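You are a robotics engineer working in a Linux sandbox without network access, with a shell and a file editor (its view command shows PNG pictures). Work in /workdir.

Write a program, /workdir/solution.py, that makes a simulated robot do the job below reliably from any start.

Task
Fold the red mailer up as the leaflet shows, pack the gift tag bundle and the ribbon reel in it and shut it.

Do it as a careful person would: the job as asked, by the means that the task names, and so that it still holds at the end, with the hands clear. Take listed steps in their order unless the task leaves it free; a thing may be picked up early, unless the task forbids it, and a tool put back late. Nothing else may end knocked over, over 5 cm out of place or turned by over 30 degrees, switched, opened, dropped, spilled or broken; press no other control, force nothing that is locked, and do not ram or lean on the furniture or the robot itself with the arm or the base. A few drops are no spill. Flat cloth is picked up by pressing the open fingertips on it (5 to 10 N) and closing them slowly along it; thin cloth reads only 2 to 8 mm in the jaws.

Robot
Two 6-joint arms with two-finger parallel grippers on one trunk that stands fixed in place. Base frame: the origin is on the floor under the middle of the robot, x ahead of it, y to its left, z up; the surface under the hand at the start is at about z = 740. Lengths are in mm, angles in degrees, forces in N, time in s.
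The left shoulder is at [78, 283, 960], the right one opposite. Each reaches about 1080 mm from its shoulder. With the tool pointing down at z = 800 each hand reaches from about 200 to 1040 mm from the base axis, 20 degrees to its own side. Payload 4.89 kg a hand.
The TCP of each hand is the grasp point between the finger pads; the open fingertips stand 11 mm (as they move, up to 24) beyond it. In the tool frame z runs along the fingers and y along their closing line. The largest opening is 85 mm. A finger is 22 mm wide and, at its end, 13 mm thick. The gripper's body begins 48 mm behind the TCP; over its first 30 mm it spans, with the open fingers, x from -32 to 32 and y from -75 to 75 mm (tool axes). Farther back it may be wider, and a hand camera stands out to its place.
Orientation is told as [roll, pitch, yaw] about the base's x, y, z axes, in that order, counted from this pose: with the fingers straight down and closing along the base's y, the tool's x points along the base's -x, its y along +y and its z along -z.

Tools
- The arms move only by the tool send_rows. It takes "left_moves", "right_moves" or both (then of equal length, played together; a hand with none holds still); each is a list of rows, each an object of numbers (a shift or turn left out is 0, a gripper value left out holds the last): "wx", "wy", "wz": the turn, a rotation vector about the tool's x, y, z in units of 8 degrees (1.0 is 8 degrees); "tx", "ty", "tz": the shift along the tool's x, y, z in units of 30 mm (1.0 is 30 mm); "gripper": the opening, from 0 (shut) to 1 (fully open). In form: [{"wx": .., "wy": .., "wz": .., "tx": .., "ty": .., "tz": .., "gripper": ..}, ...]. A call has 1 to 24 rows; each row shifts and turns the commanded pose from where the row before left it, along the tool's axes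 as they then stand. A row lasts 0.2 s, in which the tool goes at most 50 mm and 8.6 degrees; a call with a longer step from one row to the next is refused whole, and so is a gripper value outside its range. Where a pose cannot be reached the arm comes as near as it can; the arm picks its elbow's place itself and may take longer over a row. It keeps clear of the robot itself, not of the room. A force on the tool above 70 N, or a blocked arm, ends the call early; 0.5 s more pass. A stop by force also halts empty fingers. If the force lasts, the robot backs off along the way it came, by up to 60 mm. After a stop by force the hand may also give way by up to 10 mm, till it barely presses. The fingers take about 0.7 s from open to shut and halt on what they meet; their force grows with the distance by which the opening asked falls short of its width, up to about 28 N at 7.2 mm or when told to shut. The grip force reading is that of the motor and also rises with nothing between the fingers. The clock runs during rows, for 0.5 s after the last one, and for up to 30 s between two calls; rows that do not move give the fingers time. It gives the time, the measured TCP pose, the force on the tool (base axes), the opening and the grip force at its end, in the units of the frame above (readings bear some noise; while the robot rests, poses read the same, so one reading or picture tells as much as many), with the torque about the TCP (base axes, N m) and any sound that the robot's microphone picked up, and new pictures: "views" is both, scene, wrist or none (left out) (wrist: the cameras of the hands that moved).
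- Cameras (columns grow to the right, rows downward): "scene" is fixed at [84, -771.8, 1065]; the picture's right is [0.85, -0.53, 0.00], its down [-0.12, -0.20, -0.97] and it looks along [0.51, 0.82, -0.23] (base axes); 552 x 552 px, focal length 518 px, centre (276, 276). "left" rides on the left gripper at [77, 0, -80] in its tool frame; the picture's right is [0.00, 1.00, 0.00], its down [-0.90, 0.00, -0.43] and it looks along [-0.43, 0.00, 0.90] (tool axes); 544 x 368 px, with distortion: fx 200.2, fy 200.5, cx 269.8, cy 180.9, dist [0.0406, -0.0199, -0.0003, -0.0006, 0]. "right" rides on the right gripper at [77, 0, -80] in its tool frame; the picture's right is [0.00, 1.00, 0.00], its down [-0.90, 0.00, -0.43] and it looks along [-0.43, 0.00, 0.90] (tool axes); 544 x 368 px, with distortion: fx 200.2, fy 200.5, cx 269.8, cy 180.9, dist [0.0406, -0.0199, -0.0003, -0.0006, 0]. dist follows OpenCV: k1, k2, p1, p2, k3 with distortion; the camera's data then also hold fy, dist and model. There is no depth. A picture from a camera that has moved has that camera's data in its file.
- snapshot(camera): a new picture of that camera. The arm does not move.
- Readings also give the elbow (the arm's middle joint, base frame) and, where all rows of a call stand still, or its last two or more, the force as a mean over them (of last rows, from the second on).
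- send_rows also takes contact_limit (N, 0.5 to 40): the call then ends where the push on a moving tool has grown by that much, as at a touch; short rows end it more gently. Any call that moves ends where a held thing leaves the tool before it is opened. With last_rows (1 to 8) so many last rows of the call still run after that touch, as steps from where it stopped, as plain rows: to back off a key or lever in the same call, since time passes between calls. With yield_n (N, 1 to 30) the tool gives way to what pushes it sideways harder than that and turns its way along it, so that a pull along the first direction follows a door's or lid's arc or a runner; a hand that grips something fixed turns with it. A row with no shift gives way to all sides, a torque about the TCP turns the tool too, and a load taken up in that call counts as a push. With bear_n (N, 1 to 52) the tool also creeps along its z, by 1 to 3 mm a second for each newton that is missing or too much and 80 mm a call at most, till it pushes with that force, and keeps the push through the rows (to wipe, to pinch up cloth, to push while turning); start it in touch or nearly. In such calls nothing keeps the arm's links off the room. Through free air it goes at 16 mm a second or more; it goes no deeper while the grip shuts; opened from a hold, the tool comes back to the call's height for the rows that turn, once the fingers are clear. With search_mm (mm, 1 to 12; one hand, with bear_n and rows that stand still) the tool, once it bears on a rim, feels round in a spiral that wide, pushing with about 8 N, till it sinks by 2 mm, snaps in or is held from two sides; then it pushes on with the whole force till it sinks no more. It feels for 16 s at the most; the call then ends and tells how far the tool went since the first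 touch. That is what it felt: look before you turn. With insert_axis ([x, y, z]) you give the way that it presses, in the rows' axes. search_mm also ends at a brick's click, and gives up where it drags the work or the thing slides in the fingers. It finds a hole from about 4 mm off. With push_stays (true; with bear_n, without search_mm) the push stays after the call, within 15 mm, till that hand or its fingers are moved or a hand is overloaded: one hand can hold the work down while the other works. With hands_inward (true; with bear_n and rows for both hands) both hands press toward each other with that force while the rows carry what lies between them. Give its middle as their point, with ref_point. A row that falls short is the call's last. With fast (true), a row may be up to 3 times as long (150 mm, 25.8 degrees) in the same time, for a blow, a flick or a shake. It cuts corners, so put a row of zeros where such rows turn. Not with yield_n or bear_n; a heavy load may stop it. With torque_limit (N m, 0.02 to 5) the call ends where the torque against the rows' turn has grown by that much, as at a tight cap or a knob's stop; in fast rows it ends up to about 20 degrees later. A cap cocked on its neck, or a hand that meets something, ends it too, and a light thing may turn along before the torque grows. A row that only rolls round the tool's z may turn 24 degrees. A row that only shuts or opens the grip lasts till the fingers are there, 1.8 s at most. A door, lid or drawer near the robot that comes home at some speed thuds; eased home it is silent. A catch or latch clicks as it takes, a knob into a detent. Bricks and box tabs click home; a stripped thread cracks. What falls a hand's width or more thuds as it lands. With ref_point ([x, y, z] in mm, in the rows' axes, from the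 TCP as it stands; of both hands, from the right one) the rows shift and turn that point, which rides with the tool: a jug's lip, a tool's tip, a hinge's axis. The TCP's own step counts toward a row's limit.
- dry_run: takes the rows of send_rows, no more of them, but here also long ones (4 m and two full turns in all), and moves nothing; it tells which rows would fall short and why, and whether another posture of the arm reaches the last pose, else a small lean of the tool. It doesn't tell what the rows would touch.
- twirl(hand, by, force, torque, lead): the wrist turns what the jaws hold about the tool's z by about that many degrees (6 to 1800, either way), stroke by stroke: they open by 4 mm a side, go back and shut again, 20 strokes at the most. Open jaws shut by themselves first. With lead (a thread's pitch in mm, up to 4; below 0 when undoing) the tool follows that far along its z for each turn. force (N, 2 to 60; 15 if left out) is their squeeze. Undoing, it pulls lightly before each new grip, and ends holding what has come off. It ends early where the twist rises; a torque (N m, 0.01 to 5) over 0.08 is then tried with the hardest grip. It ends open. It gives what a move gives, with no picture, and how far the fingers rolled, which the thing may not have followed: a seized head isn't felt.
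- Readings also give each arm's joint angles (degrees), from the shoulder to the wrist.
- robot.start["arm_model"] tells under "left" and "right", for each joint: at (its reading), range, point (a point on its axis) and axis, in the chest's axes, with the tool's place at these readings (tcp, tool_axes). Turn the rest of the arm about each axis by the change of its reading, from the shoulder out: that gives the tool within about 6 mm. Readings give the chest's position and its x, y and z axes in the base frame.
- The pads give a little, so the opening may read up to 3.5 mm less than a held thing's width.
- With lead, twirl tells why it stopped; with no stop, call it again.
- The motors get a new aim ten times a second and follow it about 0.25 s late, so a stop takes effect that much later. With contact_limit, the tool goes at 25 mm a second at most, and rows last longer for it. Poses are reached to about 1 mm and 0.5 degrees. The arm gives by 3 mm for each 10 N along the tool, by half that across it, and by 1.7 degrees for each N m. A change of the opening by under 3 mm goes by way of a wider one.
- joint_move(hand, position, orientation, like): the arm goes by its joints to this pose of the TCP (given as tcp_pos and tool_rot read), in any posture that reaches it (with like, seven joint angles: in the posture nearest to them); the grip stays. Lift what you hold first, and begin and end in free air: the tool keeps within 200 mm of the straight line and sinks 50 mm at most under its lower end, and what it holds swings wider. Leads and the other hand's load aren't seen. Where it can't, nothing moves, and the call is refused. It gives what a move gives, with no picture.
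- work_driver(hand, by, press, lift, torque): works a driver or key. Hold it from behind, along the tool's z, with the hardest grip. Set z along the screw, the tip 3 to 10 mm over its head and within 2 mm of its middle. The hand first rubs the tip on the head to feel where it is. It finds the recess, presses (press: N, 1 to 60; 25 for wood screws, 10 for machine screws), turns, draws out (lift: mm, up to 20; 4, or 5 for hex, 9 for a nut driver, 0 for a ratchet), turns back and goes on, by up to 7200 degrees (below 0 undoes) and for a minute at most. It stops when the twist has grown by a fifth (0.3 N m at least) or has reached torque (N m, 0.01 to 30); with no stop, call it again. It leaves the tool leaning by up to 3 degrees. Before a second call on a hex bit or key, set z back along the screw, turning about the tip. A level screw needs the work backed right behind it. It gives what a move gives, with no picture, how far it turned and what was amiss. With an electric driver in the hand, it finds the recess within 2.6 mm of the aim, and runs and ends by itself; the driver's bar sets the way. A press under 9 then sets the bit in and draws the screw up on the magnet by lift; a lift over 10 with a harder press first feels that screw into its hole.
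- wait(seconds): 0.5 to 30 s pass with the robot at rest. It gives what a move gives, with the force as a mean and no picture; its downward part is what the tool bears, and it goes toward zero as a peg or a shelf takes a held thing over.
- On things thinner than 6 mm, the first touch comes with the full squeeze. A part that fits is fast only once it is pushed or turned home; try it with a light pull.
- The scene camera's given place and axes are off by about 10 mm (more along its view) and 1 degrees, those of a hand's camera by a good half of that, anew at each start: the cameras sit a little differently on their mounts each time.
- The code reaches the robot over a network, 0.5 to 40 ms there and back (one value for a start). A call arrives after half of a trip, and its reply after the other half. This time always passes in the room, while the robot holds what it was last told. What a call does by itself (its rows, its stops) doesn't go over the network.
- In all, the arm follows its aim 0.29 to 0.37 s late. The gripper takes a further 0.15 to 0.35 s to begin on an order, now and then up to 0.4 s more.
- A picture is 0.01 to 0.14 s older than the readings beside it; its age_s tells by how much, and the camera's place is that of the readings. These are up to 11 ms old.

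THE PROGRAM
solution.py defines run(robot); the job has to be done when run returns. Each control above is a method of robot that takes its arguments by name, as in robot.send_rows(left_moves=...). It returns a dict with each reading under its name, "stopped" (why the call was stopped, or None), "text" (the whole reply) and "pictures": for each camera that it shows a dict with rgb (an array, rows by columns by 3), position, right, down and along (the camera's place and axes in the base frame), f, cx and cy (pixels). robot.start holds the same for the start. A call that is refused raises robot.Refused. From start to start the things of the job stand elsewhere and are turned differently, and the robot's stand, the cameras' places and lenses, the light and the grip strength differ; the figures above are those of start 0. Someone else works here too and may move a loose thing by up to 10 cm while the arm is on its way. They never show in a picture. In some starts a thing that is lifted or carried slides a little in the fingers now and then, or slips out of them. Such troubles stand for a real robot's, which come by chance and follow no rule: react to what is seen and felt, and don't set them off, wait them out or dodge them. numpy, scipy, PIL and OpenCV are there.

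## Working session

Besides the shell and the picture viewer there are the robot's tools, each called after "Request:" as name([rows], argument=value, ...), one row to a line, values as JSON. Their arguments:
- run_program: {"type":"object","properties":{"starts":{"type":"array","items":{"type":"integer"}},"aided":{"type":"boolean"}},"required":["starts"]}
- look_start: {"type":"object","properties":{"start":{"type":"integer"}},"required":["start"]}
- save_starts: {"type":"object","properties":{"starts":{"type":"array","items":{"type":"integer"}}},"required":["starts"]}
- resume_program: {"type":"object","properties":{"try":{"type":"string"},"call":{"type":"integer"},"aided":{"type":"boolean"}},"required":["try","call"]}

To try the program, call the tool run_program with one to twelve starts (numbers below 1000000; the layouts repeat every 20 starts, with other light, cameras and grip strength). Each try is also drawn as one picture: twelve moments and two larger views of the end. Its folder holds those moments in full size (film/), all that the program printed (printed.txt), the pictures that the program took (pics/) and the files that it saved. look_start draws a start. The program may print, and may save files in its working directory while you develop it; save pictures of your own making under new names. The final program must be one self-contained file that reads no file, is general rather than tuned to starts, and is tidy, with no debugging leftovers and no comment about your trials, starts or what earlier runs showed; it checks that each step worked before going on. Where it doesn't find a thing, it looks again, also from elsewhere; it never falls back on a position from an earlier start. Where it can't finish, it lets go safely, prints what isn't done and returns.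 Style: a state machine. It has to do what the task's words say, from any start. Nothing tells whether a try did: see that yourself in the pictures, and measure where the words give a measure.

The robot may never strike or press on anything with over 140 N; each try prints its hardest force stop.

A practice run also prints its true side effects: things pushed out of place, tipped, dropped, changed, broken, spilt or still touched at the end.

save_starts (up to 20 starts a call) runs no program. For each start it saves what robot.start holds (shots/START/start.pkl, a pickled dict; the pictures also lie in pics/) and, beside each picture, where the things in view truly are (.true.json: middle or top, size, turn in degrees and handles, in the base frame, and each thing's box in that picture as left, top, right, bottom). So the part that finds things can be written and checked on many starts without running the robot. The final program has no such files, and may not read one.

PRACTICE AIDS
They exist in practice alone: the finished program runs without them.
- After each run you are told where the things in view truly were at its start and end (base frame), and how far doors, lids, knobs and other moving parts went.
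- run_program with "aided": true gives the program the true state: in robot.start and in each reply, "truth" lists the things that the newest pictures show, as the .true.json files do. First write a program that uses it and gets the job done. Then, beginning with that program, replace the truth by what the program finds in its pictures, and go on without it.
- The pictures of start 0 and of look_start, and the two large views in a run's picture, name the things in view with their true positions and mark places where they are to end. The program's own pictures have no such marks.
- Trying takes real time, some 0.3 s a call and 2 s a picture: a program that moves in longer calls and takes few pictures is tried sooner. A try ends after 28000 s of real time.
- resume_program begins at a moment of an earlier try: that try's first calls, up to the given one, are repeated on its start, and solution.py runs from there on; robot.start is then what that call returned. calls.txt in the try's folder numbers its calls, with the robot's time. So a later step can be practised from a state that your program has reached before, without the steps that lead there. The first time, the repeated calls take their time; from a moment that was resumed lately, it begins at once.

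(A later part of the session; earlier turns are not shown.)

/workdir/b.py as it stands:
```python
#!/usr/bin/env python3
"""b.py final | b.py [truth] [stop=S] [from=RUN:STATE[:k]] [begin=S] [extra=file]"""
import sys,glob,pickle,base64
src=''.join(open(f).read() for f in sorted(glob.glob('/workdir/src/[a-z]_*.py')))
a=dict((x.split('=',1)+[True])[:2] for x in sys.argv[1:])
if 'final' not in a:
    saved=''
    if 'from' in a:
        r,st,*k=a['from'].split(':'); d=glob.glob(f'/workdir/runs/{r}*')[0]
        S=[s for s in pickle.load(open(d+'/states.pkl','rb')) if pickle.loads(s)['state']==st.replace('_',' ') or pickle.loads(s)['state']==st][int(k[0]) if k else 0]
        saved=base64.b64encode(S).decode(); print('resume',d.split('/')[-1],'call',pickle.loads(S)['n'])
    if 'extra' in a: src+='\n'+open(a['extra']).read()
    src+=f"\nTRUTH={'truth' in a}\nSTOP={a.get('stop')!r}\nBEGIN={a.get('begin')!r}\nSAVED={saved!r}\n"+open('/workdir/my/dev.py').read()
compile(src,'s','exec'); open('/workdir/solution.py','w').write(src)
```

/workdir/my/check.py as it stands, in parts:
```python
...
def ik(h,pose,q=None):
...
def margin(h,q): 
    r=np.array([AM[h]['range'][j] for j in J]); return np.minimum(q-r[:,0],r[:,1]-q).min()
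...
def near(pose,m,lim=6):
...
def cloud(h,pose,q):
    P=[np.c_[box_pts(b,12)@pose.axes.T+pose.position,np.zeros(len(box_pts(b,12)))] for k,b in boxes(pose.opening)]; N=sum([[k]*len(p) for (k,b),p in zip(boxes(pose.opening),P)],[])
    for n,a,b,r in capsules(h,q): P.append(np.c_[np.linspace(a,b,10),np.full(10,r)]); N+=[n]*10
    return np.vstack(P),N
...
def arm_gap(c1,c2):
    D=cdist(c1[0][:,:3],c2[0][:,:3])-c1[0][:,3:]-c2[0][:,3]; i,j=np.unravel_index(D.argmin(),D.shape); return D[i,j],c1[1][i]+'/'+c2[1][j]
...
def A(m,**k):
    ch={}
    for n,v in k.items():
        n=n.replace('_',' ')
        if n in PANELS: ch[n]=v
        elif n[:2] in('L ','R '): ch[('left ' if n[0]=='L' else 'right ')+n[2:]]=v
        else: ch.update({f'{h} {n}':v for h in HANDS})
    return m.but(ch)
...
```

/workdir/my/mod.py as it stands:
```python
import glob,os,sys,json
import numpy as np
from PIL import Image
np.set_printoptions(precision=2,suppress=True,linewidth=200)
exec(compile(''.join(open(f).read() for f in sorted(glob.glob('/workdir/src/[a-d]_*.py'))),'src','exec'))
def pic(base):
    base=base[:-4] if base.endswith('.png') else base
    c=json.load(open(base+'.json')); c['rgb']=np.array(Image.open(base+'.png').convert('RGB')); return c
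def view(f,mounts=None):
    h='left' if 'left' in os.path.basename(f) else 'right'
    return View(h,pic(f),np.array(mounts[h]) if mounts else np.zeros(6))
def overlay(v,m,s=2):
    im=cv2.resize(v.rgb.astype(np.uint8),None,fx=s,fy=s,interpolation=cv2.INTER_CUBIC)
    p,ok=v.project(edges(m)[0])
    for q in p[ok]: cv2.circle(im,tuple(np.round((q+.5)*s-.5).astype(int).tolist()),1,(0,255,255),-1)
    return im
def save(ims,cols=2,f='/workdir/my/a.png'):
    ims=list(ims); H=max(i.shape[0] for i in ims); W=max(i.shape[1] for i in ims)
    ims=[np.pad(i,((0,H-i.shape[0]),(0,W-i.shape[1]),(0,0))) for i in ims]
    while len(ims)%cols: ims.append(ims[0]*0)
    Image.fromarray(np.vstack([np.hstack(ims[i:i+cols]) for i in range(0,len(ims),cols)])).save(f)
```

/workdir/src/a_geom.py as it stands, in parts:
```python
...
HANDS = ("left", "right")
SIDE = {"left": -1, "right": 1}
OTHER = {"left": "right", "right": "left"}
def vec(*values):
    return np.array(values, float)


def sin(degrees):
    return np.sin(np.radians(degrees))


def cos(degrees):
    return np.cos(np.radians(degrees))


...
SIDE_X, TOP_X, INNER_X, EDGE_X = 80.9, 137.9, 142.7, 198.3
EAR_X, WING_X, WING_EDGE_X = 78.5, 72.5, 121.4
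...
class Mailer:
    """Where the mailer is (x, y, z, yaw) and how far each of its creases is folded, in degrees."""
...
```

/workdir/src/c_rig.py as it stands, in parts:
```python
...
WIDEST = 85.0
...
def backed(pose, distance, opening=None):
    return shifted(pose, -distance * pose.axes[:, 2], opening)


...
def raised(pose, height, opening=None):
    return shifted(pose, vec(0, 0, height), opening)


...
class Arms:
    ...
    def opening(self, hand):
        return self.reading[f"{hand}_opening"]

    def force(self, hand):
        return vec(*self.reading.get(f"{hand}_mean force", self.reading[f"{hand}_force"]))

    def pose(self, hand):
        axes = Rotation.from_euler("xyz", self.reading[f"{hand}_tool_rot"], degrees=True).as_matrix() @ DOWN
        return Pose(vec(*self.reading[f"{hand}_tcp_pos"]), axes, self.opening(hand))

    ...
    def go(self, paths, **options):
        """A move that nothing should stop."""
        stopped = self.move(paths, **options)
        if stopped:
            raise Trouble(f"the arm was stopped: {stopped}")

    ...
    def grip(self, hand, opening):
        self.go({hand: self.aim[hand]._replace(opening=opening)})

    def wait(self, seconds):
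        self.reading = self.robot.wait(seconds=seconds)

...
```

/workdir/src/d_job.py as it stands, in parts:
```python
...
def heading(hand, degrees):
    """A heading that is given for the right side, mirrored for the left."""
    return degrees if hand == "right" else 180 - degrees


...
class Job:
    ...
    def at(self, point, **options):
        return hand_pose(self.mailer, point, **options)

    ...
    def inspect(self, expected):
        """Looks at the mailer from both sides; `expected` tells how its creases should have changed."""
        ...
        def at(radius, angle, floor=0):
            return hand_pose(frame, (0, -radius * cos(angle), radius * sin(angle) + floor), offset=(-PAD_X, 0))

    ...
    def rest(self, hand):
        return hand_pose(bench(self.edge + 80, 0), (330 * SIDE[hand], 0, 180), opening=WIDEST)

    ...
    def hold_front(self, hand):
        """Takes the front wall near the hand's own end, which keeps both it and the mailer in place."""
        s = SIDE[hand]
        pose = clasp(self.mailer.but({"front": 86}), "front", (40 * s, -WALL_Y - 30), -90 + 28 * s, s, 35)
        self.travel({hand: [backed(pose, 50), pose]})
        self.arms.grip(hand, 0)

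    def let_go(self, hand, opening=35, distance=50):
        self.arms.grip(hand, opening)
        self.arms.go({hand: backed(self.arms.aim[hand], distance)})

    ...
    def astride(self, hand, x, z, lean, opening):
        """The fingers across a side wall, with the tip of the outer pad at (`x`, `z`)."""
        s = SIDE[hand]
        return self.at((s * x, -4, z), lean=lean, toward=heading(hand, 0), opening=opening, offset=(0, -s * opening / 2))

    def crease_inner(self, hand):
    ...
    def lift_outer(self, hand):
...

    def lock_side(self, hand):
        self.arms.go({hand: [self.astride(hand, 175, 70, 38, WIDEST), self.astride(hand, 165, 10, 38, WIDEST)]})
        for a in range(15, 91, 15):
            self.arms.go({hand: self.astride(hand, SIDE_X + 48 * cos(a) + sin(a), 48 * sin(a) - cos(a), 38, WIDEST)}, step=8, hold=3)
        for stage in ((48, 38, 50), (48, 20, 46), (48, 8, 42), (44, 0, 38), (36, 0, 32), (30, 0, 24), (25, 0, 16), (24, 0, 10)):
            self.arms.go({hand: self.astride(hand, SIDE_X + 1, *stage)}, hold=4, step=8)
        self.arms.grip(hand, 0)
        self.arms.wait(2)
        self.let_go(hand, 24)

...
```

View /workdir/my/a.png

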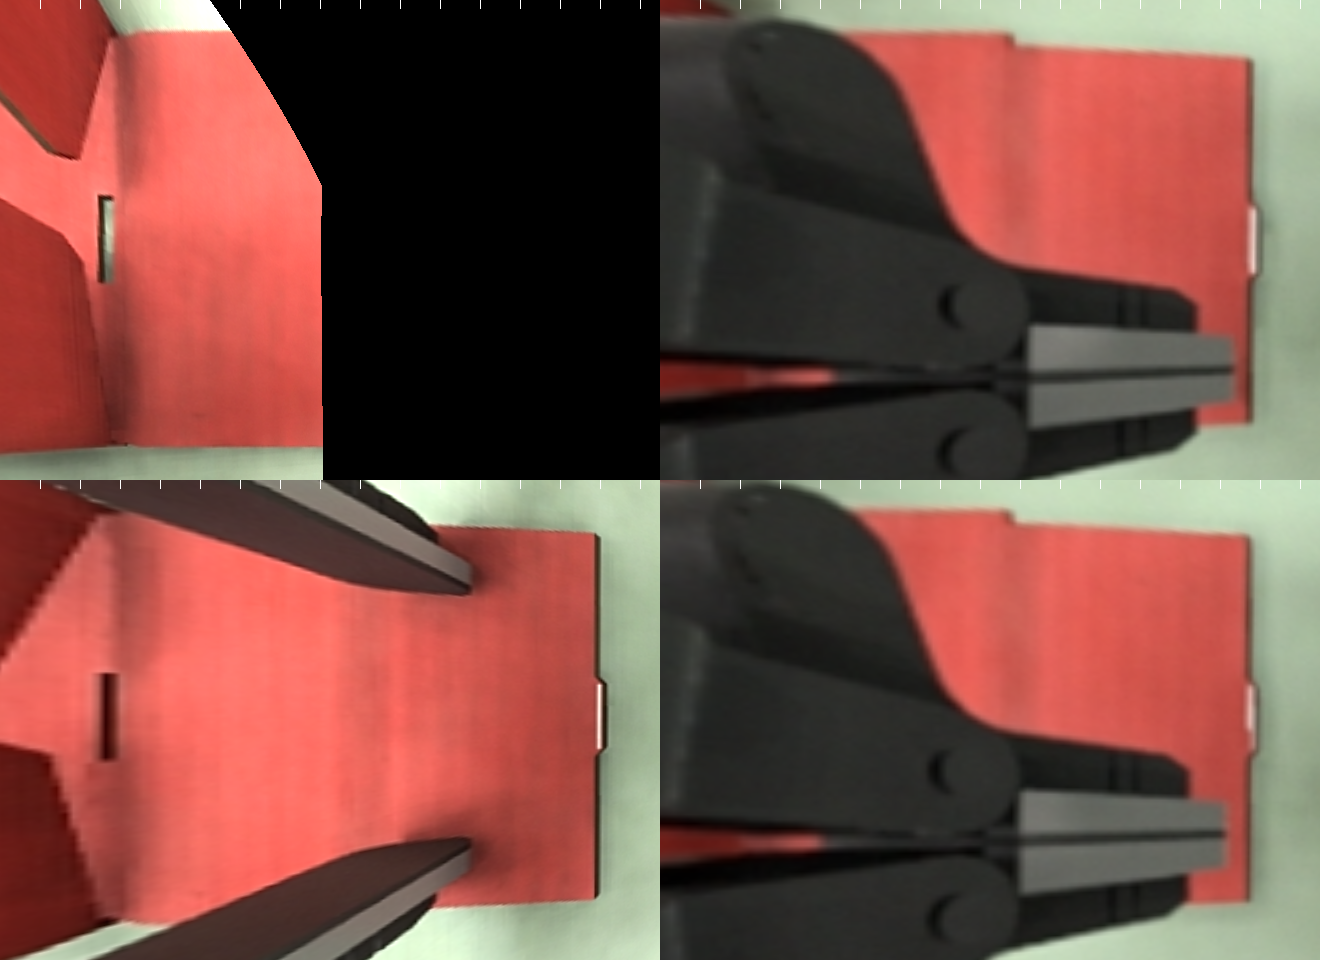

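```bash
cd /workdir && cat > my/x.py <<'E'
def x(self):
    hand,s='right',1
    self.arms.aim={h:self.arms.pose(h)._replace(opening=0) for h in HANDS}; self.mailer=self.arms.robot.m
    self.let_go('left'); self.arms.go({'left':[raised(self.arms.aim['left'],80),self.rest('left')]})
    def P(l,slack,z=30):
        o=5*cos(l)+32*sin(l)+slack
        return self.at((s*75.3,-4,z),lean=l,toward=heading(hand,180),opening=o,offset=(0,s*o/2))
    self.arms.grip(hand,10)
    self.arms.go({hand:[P(l,3) for l in range(0,41,4)]},hold=3)
    self.arms.grip(hand,P(40,-2).opening)
    for i in range(6):
        self.arms.go({hand:raised(self.arms.aim[hand],-2)},hold=4)
        if self.arms.force(hand)[2]>28: break
    self.arms.grip(hand,self.arms.aim[hand].opening-4)
    self.arms.wait(1)
    self.arms.grip(hand,40)
    self.arms.go({hand:backed(self.arms.aim[hand],60)},hold=4)
Job.x=x
E
./b.py truth from=025:roll_side begin=x extra=my/x.py
```

```text
resume 025_start17 call 116
```

Request:
resume_program(try="030_start17", call=152, aided=true)

```text
start 17: the program ran to its end; ended at 410 s after 16 calls; force stops 0; side effects: none; picture: runs/035_start17/film.png
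truly, at the start (base frame, mm): red mailer middle [630.0, -1.0, 741.0], turned -81.0 degrees; gift tag bundle middle [768.0, 221.0, 748.0], turned 45.0 degrees; red mailer inside top [634.0, 0.0, 742.0], turned -81.0 degrees; ribbon reel middle [583.0, -248.0, 749.0], turned 157.0 degrees; red mailer left inner wall middle [604.0, 167.0, 741.0], turned to -0.0 degrees (shut 90.0, open 0.0); red mailer right inner wall middle [655.0, -170.0, 741.0], turned to -0.0 degrees (shut 90.0, open 0.0); red mailer left wall top middle [608.0, 138.0, 741.0], turned to -0.0 degrees (shut 90.0, open 0.0); red mailer right wall top middle [651.0, -140.0, 741.0], turned to -0.0 degrees (shut 90.0, open 0.0); red mailer left outer wall middle [613.0, 107.0, 741.0], turned to -0.0 degrees (shut 90.0, open 0.0); red mailer right outer wall middle [646.0, -109.0, 741.0], turned to -0.0 degrees (shut 90.0, open 0.0); red mailer left back ear middle [691.0, 110.0, 741.0], turned to 0.0 degrees (shut 90.0, open 0.0); red mailer left front ear middle [537.0, 87.0, 741.0], turned to -0.0 degrees (shut 90.0, open 0.0); red mailer right back ear middle [722.0, -89.0, 741.0], turned to 0.0 degrees (shut 90.0, open 0.0); red mailer right front ear middle [568.0, -112.0, 741.0], turned to -0.0 degrees (shut 90.0, open 0.0); red mailer left lid wing middle [773.0, 115.0, 741.0], turned to 0.0 degrees (shut 90.0, open 0.0); red mailer right lid wing middle [801.0, -70.0, 741.0], turned to 0.0 degrees (shut 90.0, open 0.0)
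truly, at the end (base frame, mm): red mailer middle [516.0, 5.0, 741.0], turned -90.0 degrees; gift tag bundle middle [506.0, 330.0, 748.0], turned 0.0 degrees; red mailer inside top [520.0, 5.0, 742.0], turned -90.0 degrees; ribbon reel middle [507.0, -310.0, 749.0], turned 157.0 degrees; red mailer right inner wall middle [515.0, -86.0, 798.0], turned to 83.9 degrees (shut 90.0, open 0.0); red mailer right front ear middle [485.0, -74.0, 769.0], turned to 90.0 degrees (shut 90.0, open 0.0); red mailer lid middle [583.0, 5.0, 847.0], turned to 0.6 degrees (shut 90.0, open 0.0); red mailer right back ear middle [549.0, -75.0, 771.0], turned to 86.2 degrees (shut 90.0, open 0.0); red mailer front wall middle [463.0, 5.0, 769.0], turned to 86.2 degrees (shut 90.0, open 0.0); red mailer right lid wing middle [576.0, -88.0, 849.0], turned to 21.7 degrees (shut 90.0, open 0.0); red mailer back wall middle [571.0, 5.0, 769.0], turned to 80.7 degrees (shut 90.0, open 0.0); red mailer right wall top middle [515.0, -112.0, 788.0], turned to 27.6 degrees (shut 90.0, open 0.0); red mailer right outer wall middle [515.0, -94.0, 763.0], turned to 51.6 degrees (shut 90.0, open 0.0); red mailer tuck flap middle [594.0, 5.0, 921.0], turned to 0.2 degrees (shut 90.0, open 0.0); red mailer left front ear middle [485.0, 81.0, 769.0], turned to 95.3 degrees (shut 90.0, open 0.0); red mailer left back ear middle [549.0, 84.0, 771.0], turned to 87.7 degrees (shut 90.0, open 0.0)
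truly, parts that move: red mailer left inner wall turns from 90 (shut) to 0 (open) degrees: -0 at the start, -0 to -0 on the way, -0 at the end; red mailer right inner wall turns from 90 (shut) to 0 (open) degrees: -0 at the start, -0 to 127.4 on the way, 83.9 at the end; red mailer left wall top turns from 90 (shut) to 0 (open) degrees: -0 at the start, -0.3 to -0 on the way, -0.3 at the end; red mailer right wall top turns from 90 (shut) to 0 (open) degrees: -0 at the start, -0 to 54.2 on the way, 27.6 at the end; red mailer left outer wall turns from 90 (shut) to 0 (open) degrees: -0 at the start, -0 to 0.2 on the way, 0.2 at the end; red mailer right outer wall turns from 90 (shut) to 0 (open) degrees: -0 at the start, -0 to 90.5 on the way, 51.6 at the end; red mailer left back ear turns from 90 (shut) to 0 (open) degrees: 0 at the start, 0 to 88 on the way, 87.7 at the end; red mailer left front ear turns from 90 (shut) to 0 (open) degrees: -0 at the start, -0 to 95.6 on the way, 95.3 at the end
== x at call 116
#117 381s grip<let_go L(-37,-53,32.2)o35
#118 382s let_go<x L(-59,-55,77.0)o35
#119 386s x L(-327,1,179.0)o85
#120 387s grip<x R(76,-3,24.8)o10 F(0.2,-0.0,1.8) RI=126 RT=46
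#121 391s x R(79,-3,38.5)o27 F(0.6,-0.0,1.3) RT=40 M[514, -4, 741, -90, 0]
#122 393s grip<x R(81,-4,39.3)o24 F(1.0,-0.5,4.9) RT=43 M[515, -2, 741, -90, 0]
#123 395s x R(82,-4,38.8)o24 F(2.7,-1.8,11.0) RT=45
#124 396s x R(82,-3,38.1)o24 F(3.6,-1.9,13.3)
#125 398s x R(82,-3,37.7)o24 F(4.6,-0.9,17.1) back=80
#126 400s x R(83,-3,36.6)o25 F(6.4,-1.7,21.6) RT=47
#127 401s x R(83,-3,35.9)o26 F(8.3,-0.4,25.2)
#128 403s x R(82,-3,35.3)o26 F(9.6,-1.4,29.1)
#129 405s grip<x R(85,-3,35.4)o22 F(9.3,-2.1,31.1) RT=54 M[515, 1, 741, -90, 0]
#130 406s wait<x L(-328,0,179.4)o85 R(85,-3,35.3)o22 F(9.4,-1.7,29.8)
#131 408s grip<x R(76,-4,36.9)o40 RI=118 RT=38 M[515, -5, 741, -89, 0]
#132 410s x R(50,-4,72.8)o40 RI=84 RT=28 RO=52 RBE=86 M[516, 5, 741, -90, 0]
TRUE RI=84 RT=28 RO=52 LBE=88 LFE=95 RBE=86 RFE=90 RW=22 front=86 back=81
```

```bash
cd /workdir && cat > my/t3.py <<'E'
exec(open('/workdir/my/check.py').read())
import itertools
j=Job.__new__(Job); m=j.mailer=A(Mailer(511,0,740,-90),front=86,back=80,R_wing=22,front_ear=90,back_ear=89,R_outer=90,R_top=70,R_inner=110)
res=[]
RS={}
for yr,lr in ((-25,45),(-25,55),(-20,35),(18,5)):
    p=j.at((78.5,yr,32),lean=lr,toward=-90,opening=7); q,e=ik('right',p); n=near(p,m,20)
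    n={k:v for k,v in n.items() if not any(w in k for w in('R_outer','R_top','R_inner','ear'))}
    print(yr,lr,round(margin('right',q)),{k:round(v) for k,v in n.items()})
    RS[yr,lr]=cloud('right',p,q)
for yl,l,t,c in itertools.product((-34,10,25),(10,20,30,45),(180,210,240,270),(180,210,240,270)):
    p=j.at((77,yl,61),camera=c,lean=l,toward=t); q,e=ik('left',p); C=cloud('left',p,q)
    n=near(p,m,30); n={k:v for k,v in n.items() if not k.startswith(('pad','back')) and not any(w in k for w in('R_outer','R_top','R_inner','ear'))}
    w=min(n.items(),key=lambda a:a[1]) if n else ('',30)
    for k,R in RS.items():
        g=arm_gap(C,R); res.append((round(min(g[0],w[1])),k,yl,l,t,c,round(g[0]),g[1],w[0],round(w[1])))
res.sort(key=lambda r:(-r[0],-r[6]))
for r in res[:14]: print(r)
E
python3 my/t3.py
```

```text
-25 45 30 {'pad:front': -4, 'back:front': -2, 'lobe:front': -6, 'knuckle:front': 2}
-25 55 31 {'pad:front': -4, 'back:front': -3, 'lobe:front': -6, 'knuckle:front': 2, 'cam:table': 8}
-20 35 32 {'pad:front': 4, 'back:front': 6, 'lobe:front': -1, 'knuckle:front': 0}
18 5 51 {'box:lid': 13, 'box:flap': 20, 'knuckle:R_wing': 18, 'palm:R_wing': 18, 'body:R_wing': 8, 'cyl:R_wing': 12, 'box:R_wing': 2}
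(15, (-25, 55), 10, 20, 180, 270, 17, 'cam/box', 'box:lid', 15)
(15, (-25, 55), 10, 10, 180, 270, 16, 'cam/box', 'box:R_wing', 15)
(13, (-25, 55), 10, 10, 210, 240, 19, 'cam/cyl', 'body:lid', 13)
(13, (-25, 55), 10, 30, 180, 270, 18, 'cam/body', 'box:lid', 13)
(10, (-25, 55), 10, 45, 180, 270, 17, 'cam/body', 'box:lid', 10)
(10, (-25, 55), 25, 10, 210, 270, 13, 'cam/box', 'box:lid', 10)
(10, (-25, 55), 10, 10, 240, 240, 10, 'cam/cyl', 'body:lid', 20)
(9, (-25, 55), 25, 20, 240, 180, 12, 'link/box', 'link:R_wing', 9)
(9, (-25, 55), 25, 30, 210, 240, 11, 'cam/body', 'body:lid', 9)
(9, (-25, 55), 25, 20, 270, 180, 10, 'link/box', 'link:R_wing', 9)
(9, (-25, 55), 10, 10, 270, 240, 9, 'cam/cyl', 'body:lid', 23)
(9, (-25, 55), 10, 20, 210, 180, 9, 'link/box', 'link:lid', 12)
(9, (-25, 55), 25, 20, 240, 210, 9, 'body/box', 'body:lid', 11)
(8, (-25, 55), 25, 10, 270, 240, 16, 'cam/box', 'body:lid', 8)
```

```bash
cd /workdir && cat > my/x.py <<'E'
def x(self):
    hand,s='right',1
    self.arms.aim={h:self.arms.pose(h)._replace(opening=0) for h in HANDS}; self.mailer=self.arms.robot.m
    self.arms.grip(hand,10)
    P=lambda y,z,l,o=10: self.at((s*78.5,y,z),lean=l,toward=-90,opening=o)
    self.arms.go({hand:[P(0,26,0),P(33,26,45),P(33,20,45)]},hold=3,spin=5)
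    self.arms.grip('left',30)
    self.arms.grip(hand,5)
    for i in range(10):
        self.arms.go({hand:raised(self.arms.aim[hand],-2)},hold=4)
        print(vec(*self.arms.reading['right_ft_torque'])*100@self.mailer.axes, self.arms.opening(hand), self.arms.reading['right_grasp_force'],[round(self.arms.robot.ang['right '+k],1) for k in('outer','top','inner')])
        if self.arms.force(hand)[2]>36: break
    self.arms.grip(hand,0)
    self.arms.wait(1)
    self.arms.grip(hand,24)
    self.arms.go({hand:raised(self.arms.aim[hand],60)},hold=4)
Job.x=x
E
./b.py truth from=025:roll_side begin=x extra=my/x.py
```

```text
resume 025_start17 call 116
```

Request:
resume_program(try="030_start17", call=152, aided=true)

```text
start 17: the program ran to its end; ended at 416 s after 19 calls; force stops 0; side effects: none; picture: runs/036_start17/film.png
truly, at the start (base frame, mm): red mailer middle [630.0, -1.0, 741.0], turned -81.0 degrees; gift tag bundle middle [768.0, 221.0, 748.0], turned 45.0 degrees; red mailer inside top [634.0, 0.0, 742.0], turned -81.0 degrees; ribbon reel middle [583.0, -248.0, 749.0], turned 157.0 degrees; red mailer left inner wall middle [604.0, 167.0, 741.0], turned to -0.0 degrees (shut 90.0, open 0.0); red mailer right inner wall middle [655.0, -170.0, 741.0], turned to -0.0 degrees (shut 90.0, open 0.0); red mailer left wall top middle [608.0, 138.0, 741.0], turned to -0.0 degrees (shut 90.0, open 0.0); red mailer right wall top middle [651.0, -140.0, 741.0], turned to -0.0 degrees (shut 90.0, open 0.0); red mailer left outer wall middle [613.0, 107.0, 741.0], turned to -0.0 degrees (shut 90.0, open 0.0); red mailer right outer wall middle [646.0, -109.0, 741.0], turned to -0.0 degrees (shut 90.0, open 0.0); red mailer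 left back ear middle [691.0, 110.0, 741.0], turned to 0.0 degrees (shut 90.0, open 0.0); red mailer left front ear middle [537.0, 87.0, 741.0], turned to -0.0 degrees (shut 90.0, open 0.0); red mailer right back ear middle [722.0, -89.0, 741.0], turned to 0.0 degrees (shut 90.0, open 0.0); red mailer right front ear middle [568.0, -112.0, 741.0], turned to -0.0 degrees (shut 90.0, open 0.0); red mailer left lid wing middle [773.0, 115.0, 741.0], turned to 0.0 degrees (shut 90.0, open 0.0); red mailer right lid wing middle [801.0, -70.0, 741.0], turned to 0.0 degrees (shut 90.0, open 0.0)
truly, at the end (base frame, mm): red mailer middle [517.0, 3.0, 741.0], turned -89.0 degrees; ribbon reel middle [507.0, -310.0, 749.0], turned 157.0 degrees; red mailer right wall top middle [518.0, -76.0, 798.0], turned to 91.2 degrees (shut 90.0, open 0.0); red mailer left front ear middle [485.0, 79.0, 769.0], turned to 95.6 degrees (shut 90.0, open 0.0); red mailer right inner wall middle [518.0, -73.0, 770.0], turned to 88.1 degrees (shut 90.0, open 0.0); red mailer right outer wall middle [518.0, -78.0, 770.0], turned to 89.5 degrees (shut 90.0, open 0.0); red mailer right back ear middle [549.0, -76.0, 770.0], turned to 89.4 degrees (shut 90.0, open 0.0); red mailer right lid wing middle [571.0, -89.0, 849.0], turned to 21.7 degrees (shut 90.0, open 0.0); red mailer front wall middle [464.0, 2.0, 769.0], turned to 85.5 degrees (shut 90.0, open 0.0); red mailer right front ear middle [487.0, -76.0, 769.0], turned to 89.4 degrees (shut 90.0, open 0.0); red mailer left back ear middle [548.0, 82.0, 770.0], turned to 87.9 degrees (shut 90.0, open 0.0); red mailer lid middle [578.0, 3.0, 847.0], turned to 0.5 degrees (shut 90.0, open 0.0); red mailer left outer wall middle [516.0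, 112.0, 741.0], turned to 0.0 degrees (shut 90.0, open 0.0); red mailer back wall middle [571.0, 3.0, 769.0], turned to 84.2 degrees (shut 90.0, open 0.0); red mailer left lid wing middle [577.0, 97.0, 849.0], turned to 0.7 degrees (shut 90.0, open 0.0); red mailer tuck flap middle [585.0, 3.0, 922.0], turned to 0.2 degrees (shut 90.0, open 0.0)
truly, parts that move: red mailer left inner wall turns from 90 (shut) to 0 (open) degrees: -0 at the start, -0 to -0 on the way, -0 at the end; red mailer right inner wall turns from 90 (shut) to 0 (open) degrees: -0 at the start, -0 to 127.4 on the way, 88.1 at the end; red mailer left wall top turns from 90 (shut) to 0 (open) degrees: -0 at the start, -0.3 to -0 on the way, -0.3 at the end; red mailer right wall top turns from 90 (shut) to 0 (open) degrees: -0 at the start, -0 to 92.7 on the way, 91.2 at the end; red mailer left outer wall turns from 90 (shut) to 0 (open) degrees: -0 at the start, -0 to 0.2 on the way, 0 at the end; red mailer right outer wall turns from 90 (shut) to 0 (open) degrees: -0 at the start, -0 to 90.4 on the way, 89.5 at the end; red mailer left back ear turns from 90 (shut) to 0 (open) degrees: 0 at the start, 0 to 88 on the way, 87.9 at the end; red mailer left front ear turns from 90 (shut) to 0 (open) degrees: -0 at the start, -0 to 95.6 on the way, 95.6 at the end
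== x at call 116
#117 382s grip<x R(76,-4,24.4)o11 F(1.4,0.2,0.8) RT=44
#118 383s x R(76,4,25.4)o11 F(1.2,1.9,0.8) STOP:stopped in row 4 (right hand): the held thing left the tool; the commanded pose is now the measured one
#119 386s x R(77,29,19.5)o10 F(-0.5,-0.6,2.1) RT=48 M[517, 1, 741, -89, 0]
#120 387s grip<x L(-40,-54,32.2)o30
#121 389s grip<x R(78,30,19.3)o7 RT=54 M[517, 3, 741, -90, 0]
#122 390s x R(79,30,19.2)o7 F(0.2,0.4,2.8) RI=125
[-0. -2. -1.] 6.7 6.3 [90.4, 54.5, 125.0]
#123 392s x R(79,30,19.1)o7 F(-1.0,1.5,5.9)
[10.  4.  3.] 6.7 5.9 [90.4, 55.0, 124.6]
#124 394s x R(79,30,18.4)o7 F(-0.7,1.6,10.3) back=80
[-1.  2.  1.] 6.7 5.5 [90.4, 54.8, 124.8]
#125 395s x R(79,30,17.8)o7 F(1.0,-0.3,15.9) RT=56
[-18.  -3.   1.] 6.7 5.8 [90.4, 55.5, 124.1]
#126 397s x R(79,30,17.4)o7 F(0.8,-1.4,19.7) RI=122 RT=57
[-31.  -1.   1.] 6.7 5.8 [90.3, 57.4, 122.3]
#127 398s x R(79,30,16.8)o7 F(0.5,-1.5,23.5) RI=115 RT=65
[-51.   0.  -7.] 6.7 6.3 [90.0, 65.2, 114.9]
#128 400s x R(79,30,16.4)o7 F(0.6,-1.3,27.2) RI=111 RT=69
[-64.  -2.  -5.] 6.7 6.4 [90.0, 68.7, 111.4]
#129 402s x R(79,30,15.3)o7 F(1.7,0.6,29.3) RI=102 RT=78 back=82
[-77.  -6.  -2.] 6.7 6.8 [90.1, 78.5, 101.9]
#130 403s x R(79,30,14.6)o7 F(1.1,-1.2,32.4) RI=94 RT=87
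[-92.   0.  -7.] 6.7 7.2 [89.9, 86.8, 93.7]
#131 405s x R(79,30,14.4)o7 F(1.3,-0.7,37.8) [heard: click] RI=92 RT=89
[-109.   -2.   -3.] 6.7 6.3 [89.9, 88.6, 91.9]
#132 411s grip<x R(78,30,14.0)o7 F(1.0,-0.3,37.2) RI=88 RT=92 back=84
#133 412s wait<x L(-37,-55,32.4)o30 R(78,30,13.8)o7 F(0.7,-0.3,37.0)
#134 414s grip<x R(79,28,14.3)o24
#135 416s x R(79,29,60.5)o24
TRUE RI=88 RT=91 RO=90 LBE=88 LFE=96 RBE=89 RFE=89 RW=22 front=86 back=84
```

```bash
cd /workdir && python3 - <<'E'
s=open('src/d_job.py').read()
a=s.index("    def lock_side")
s=s[:a]+'''    def turn_side_in(self, hand):
        """Raises the outer wall with the outer pad, then brings the inner wall down with the other finger."""
        path = [self.astride(hand, SIDE_X + 48 * cos(a) + sin(a), 48 * sin(a) - cos(a), 38, WIDEST) for a in range(20, 91, 10)]
        self.arms.go({hand: [self.astride(hand, 175, 70, 38, WIDEST), self.astride(hand, 165, 10, 38, WIDEST)]})
        self.arms.go({hand: path}, step=10)
        self.arms.go({hand: self.astride(hand, SIDE_X + 1, 48, 38, 50)}, step=5, hold=3)
        stages = (48, 20, 46), (48, 8, 42), (44, 0, 38), (36, 0, 32), (30, 0, 24), (27, 0, 17), (26, 0, 10)
        self.arms.go({hand: [self.astride(hand, SIDE_X + 1, *stage) for stage in stages]}, step=3, spin=5, hold=3)

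    def click_tab(self, hand):
        """Presses on the wall's top with the palm, between loose fingers, till the tab clicks into its slot."""
        def along(y, z, lean):
            return self.at((EAR_X * SIDE[hand], y, z), lean=lean, toward=-90, opening=10)

        self.arms.go({hand: [along(-4, 26, 0), along(32, 26, 45), along(32, 21, 45)]}, spin=5, hold=2)
        self.arms.grip(OTHER[hand], 35)
        self.arms.grip(hand, 5)
        for _ in range(12):
            self.arms.go({hand: raised(self.arms.aim[hand], -5 if self.arms.force(hand)[2] < 18 else -2.5)}, step=2.5, hold=3)
            print(self.arms.reading.keys() if _ == 0 else '', end='')
            clicked = "click" in self.arms.reading["text"]
            if clicked or self.arms.force(hand)[2] > 50:
                break
        self.arms.go({hand: along(32, 20, 45)._replace(opening=5)}, step=5)
        self.arms.grip(hand, 26)
        self.arms.go({hand: backed(self.arms.aim[hand], 70), OTHER[hand]: backed(self.arms.aim[OTHER[hand]], 50)})
        return clicked

    def roll_side(self):
        hand = "left" if self.mailer["right outer"] > 60 else "right"
        self.hold_front(OTHER[hand])
        self.crease_inner(hand)
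        self.lift_outer(hand)
        self.turn_side_in(hand)
        self.click_tab(hand)
        self.inspect({f"{hand} {panel}": 90 for panel in ("outer", "top", "inner")})
        return "roll_side" if hand == "right" else "pack"
'''
open('src/d_job.py','w').write(s)
E
./b.py truth from=025:roll_side stop=pack
```

```text
resume 025_start17 call 116
```

Request:
resume_program(try="025_start17", call=116, aided=true)

```text
start 17: the program ran to its end; ended at 460 s after 76 calls; force stops 0; side effects: none; picture: runs/037_start17/film.png
truly, at the start (base frame, mm): red mailer middle [630.0, -1.0, 741.0], turned -81.0 degrees; gift tag bundle middle [768.0, 221.0, 748.0], turned 45.0 degrees; red mailer inside top [634.0, 0.0, 742.0], turned -81.0 degrees; ribbon reel middle [583.0, -248.0, 749.0], turned 157.0 degrees; red mailer left inner wall middle [604.0, 167.0, 741.0], turned to -0.0 degrees (shut 90.0, open 0.0); red mailer right inner wall middle [655.0, -170.0, 741.0], turned to -0.0 degrees (shut 90.0, open 0.0); red mailer left wall top middle [608.0, 138.0, 741.0], turned to -0.0 degrees (shut 90.0, open 0.0); red mailer right wall top middle [651.0, -140.0, 741.0], turned to -0.0 degrees (shut 90.0, open 0.0); red mailer left outer wall middle [613.0, 107.0, 741.0], turned to -0.0 degrees (shut 90.0, open 0.0); red mailer right outer wall middle [646.0, -109.0, 741.0], turned to -0.0 degrees (shut 90.0, open 0.0); red mailer left back ear middle [691.0, 110.0, 741.0], turned to 0.0 degrees (shut 90.0, open 0.0); red mailer left front ear middle [537.0, 87.0, 741.0], turned to -0.0 degrees (shut 90.0, open 0.0); red mailer right back ear middle [722.0, -89.0, 741.0], turned to 0.0 degrees (shut 90.0, open 0.0); red mailer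 right front ear middle [568.0, -112.0, 741.0], turned to -0.0 degrees (shut 90.0, open 0.0); red mailer left lid wing middle [773.0, 115.0, 741.0], turned to 0.0 degrees (shut 90.0, open 0.0); red mailer right lid wing middle [801.0, -70.0, 741.0], turned to 0.0 degrees (shut 90.0, open 0.0)
truly, at the end (base frame, mm): red mailer middle [523.0, 2.0, 741.0], turned -89.0 degrees; gift tag bundle middle [506.0, 330.0, 748.0], turned 0.0 degrees; red mailer inside top [527.0, 2.0, 742.0], turned -89.0 degrees; ribbon reel middle [507.0, -310.0, 749.0], turned 157.0 degrees; red mailer tuck flap middle [595.0, 3.0, 922.0], turned to 0.2 degrees (shut 90.0, open 0.0); red mailer left lid wing middle [584.0, 97.0, 848.0], turned to 0.7 degrees (shut 90.0, open 0.0); red mailer right lid wing middle [581.0, -89.0, 849.0], turned to 21.7 degrees (shut 90.0, open 0.0); red mailer lid middle [586.0, 3.0, 847.0], turned to 0.1 degrees (shut 90.0, open 0.0); red mailer left wall top middle [522.0, 81.0, 798.0], turned to 87.2 degrees (shut 90.0, open 0.0); red mailer right wall top middle [525.0, -77.0, 798.0], turned to 87.8 degrees (shut 90.0, open 0.0); red mailer left outer wall middle [521.0, 83.0, 770.0], turned to 89.5 degrees (shut 90.0, open 0.0); red mailer left inner wall middle [522.0, 78.0, 770.0], turned to 92.1 degrees (shut 90.0, open 0.0); red mailer right outer wall middle [525.0, -79.0, 770.0], turned to 89.5 degrees (shut 90.0, open 0.0); red mailer left back ear middle [553.0, 81.0, 770.0], turned to 89.4 degrees (shut 90.0, open 0.0); red mailer right inner wall middle [525.0, -74.0, 770.0], turned to 91.5 degrees (shut 90.0, open 0.0); red mailer right back ear middle [557.0, -76.0, 770.0], turned to 89.4 degrees (shut 90.0, open 0.0)
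truly, parts that move: red mailer left inner wall turns from 90 (shut) to 0 (open) degrees: -0 at the start, -0 to 156 on the way, 92.1 at the end; red mailer right inner wall turns from 90 (shut) to 0 (open) degrees: -0 at the start, -0 to 155.9 on the way, 91.5 at the end; red mailer left wall top turns from 90 (shut) to 0 (open) degrees: -0 at the start, -0.3 to 88.4 on the way, 87.2 at the end; red mailer right wall top turns from 90 (shut) to 0 (open) degrees: -0 at the start, -0.1 to 89.5 on the way, 87.8 at the end; red mailer left outer wall turns from 90 (shut) to 0 (open) degrees: -0 at the start, -0 to 90.4 on the way, 89.5 at the end; red mailer right outer wall turns from 90 (shut) to 0 (open) degrees: -0 at the start, -0 to 90.4 on the way, 89.5 at the end; red mailer left back ear turns from 90 (shut) to 0 (open) degrees: 0 at the start, 0 to 90 on the way, 89.4 at the end; red mailer left front ear turns from 90 (shut) to 0 (open) degrees: -0 at the start, -0 to 95.8 on the way, 89.4 at the end
-0.5)o0
#166 406s pry<crease_inner L(-212,-30,15.6)o0 LI=7
#167 412s crease_inner<roll_side L(-113,-30,8.2)o0 F(-0.0,-0.1,1.3) LI=156 LT=16
#168 414s crease_inner<roll_side L(-113,-30,8.2)o0 F(0.1,0.3,1.5) RT=88
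#169 416s crease_inner<roll_side L(-170,-30,74.9)o0 LI=87 LT=4
#170 419s lift_outer<roll_side L(-139,-12,28.6)o36
#171 421s grip<lift_outer L(-140,-12,27.3)o2 LI=90
#172 425s lift_outer<roll_side L(-129,-12,50.5)o2 F(-1.8,-0.3,1.0) LI=82 LO=23
#173 427s grip<let_go L(-128,-12,51.3)o30
#174 427s let_go<lift_outer L(-113,-12,94.2)o30
#175 430s turn_side_in<roll_side L(-131,-5,37.3)o86
#176 433s turn_side_in<roll_side L(-48,-3,74.7)o86 F(-2.0,-0.2,-0.8) LO=88
#177 435s turn_side_in<roll_side L(-62,-4,63.7)o50
#178 440s turn_side_in<roll_side L(-77,-3,27.7)o10 F(-1.0,-0.5,4.8) LI=129 LT=44 LO=90 LBE=90 LFE=90
#179 442s click_tab<roll_side L(-77,-1,26.2)o10 STOP:stopped in row 4 (left hand): the held thing left the tool; the commanded pose is now the measured one
#180 444s click_tab<roll_side L(-77,31,21.9)o9 F(1.7,-0.3,1.3) LI=127 LT=49
#181 446s grip<click_tab R(38,-53,29.8)o35
#182 448s grip<click_tab L(-76,31,21.9)o20 LT=41 M[522, 3, 741, -89, 0]
#183 448s click_tab<roll_side L(-78,31,21.8)o7 STOP:stopped in row 1 (left hand): the held thing left the tool; the commanded pose is now the measured one LT=54 M[523, 1, 741, -89, 0]
#184 450s click_tab<roll_side L(-78,32,18.8)o7 F(1.2,-1.2,7.1) LI=124 LT=55
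dict_keys(['stopped', 'text', 'time', 'left_tcp_pos', 'left_tool_rot', 'left_force', 'left_mean force', 'left_ft_torque', 'left_opening', 'left_grasp_force', 'left_joint angles', 'left_elbow', 'right_tcp_pos', 'right_tool_rot', 'right_force', 'right_mean force', 'right_ft_torque', 'right_opening', 'right_grasp_force', 'right_joint angles', 'right_elbow', "left joints allow a turn about the tool's z of", 'chest position', 'chest axes', 'truth', 'pictures'])#185 452s click_tab<roll_side L(-79,31,16.2)o7 F(-1.6,-0.2,16.0) LI=103 LT=78
#186 453s click_tab<roll_side L(-78,31,15.3)o7 F(-1.8,0.6,24.5) [heard: click] LI=92 LT=88
#187 455s click_tab<roll_side L(-79,31,20.2)o7 M[523, 1, 745, -89, 1]
#188 456s grip<click_tab L(-78,31,20.7)o26 M[523, 2, 741, -89, 0]
#189 457s click_tab<roll_side L(-79,-19,68.4)o26 R(62,-56,73.9)o35
#190 460s travel<inspect L(-123,11,243.3)o85 R(126,6,243.7)o84
   locate #192 665 0.4s err(-0.3,0.0,0.4) LFE:96/89 LT:96/87
== pack at call 192
TRUE LI=92 RI=92 LT=87 RT=88 LO=90 RO=90 LBE=89 LFE=89 RBE=89 RFE=89 RW=22 front=86 back=83
```

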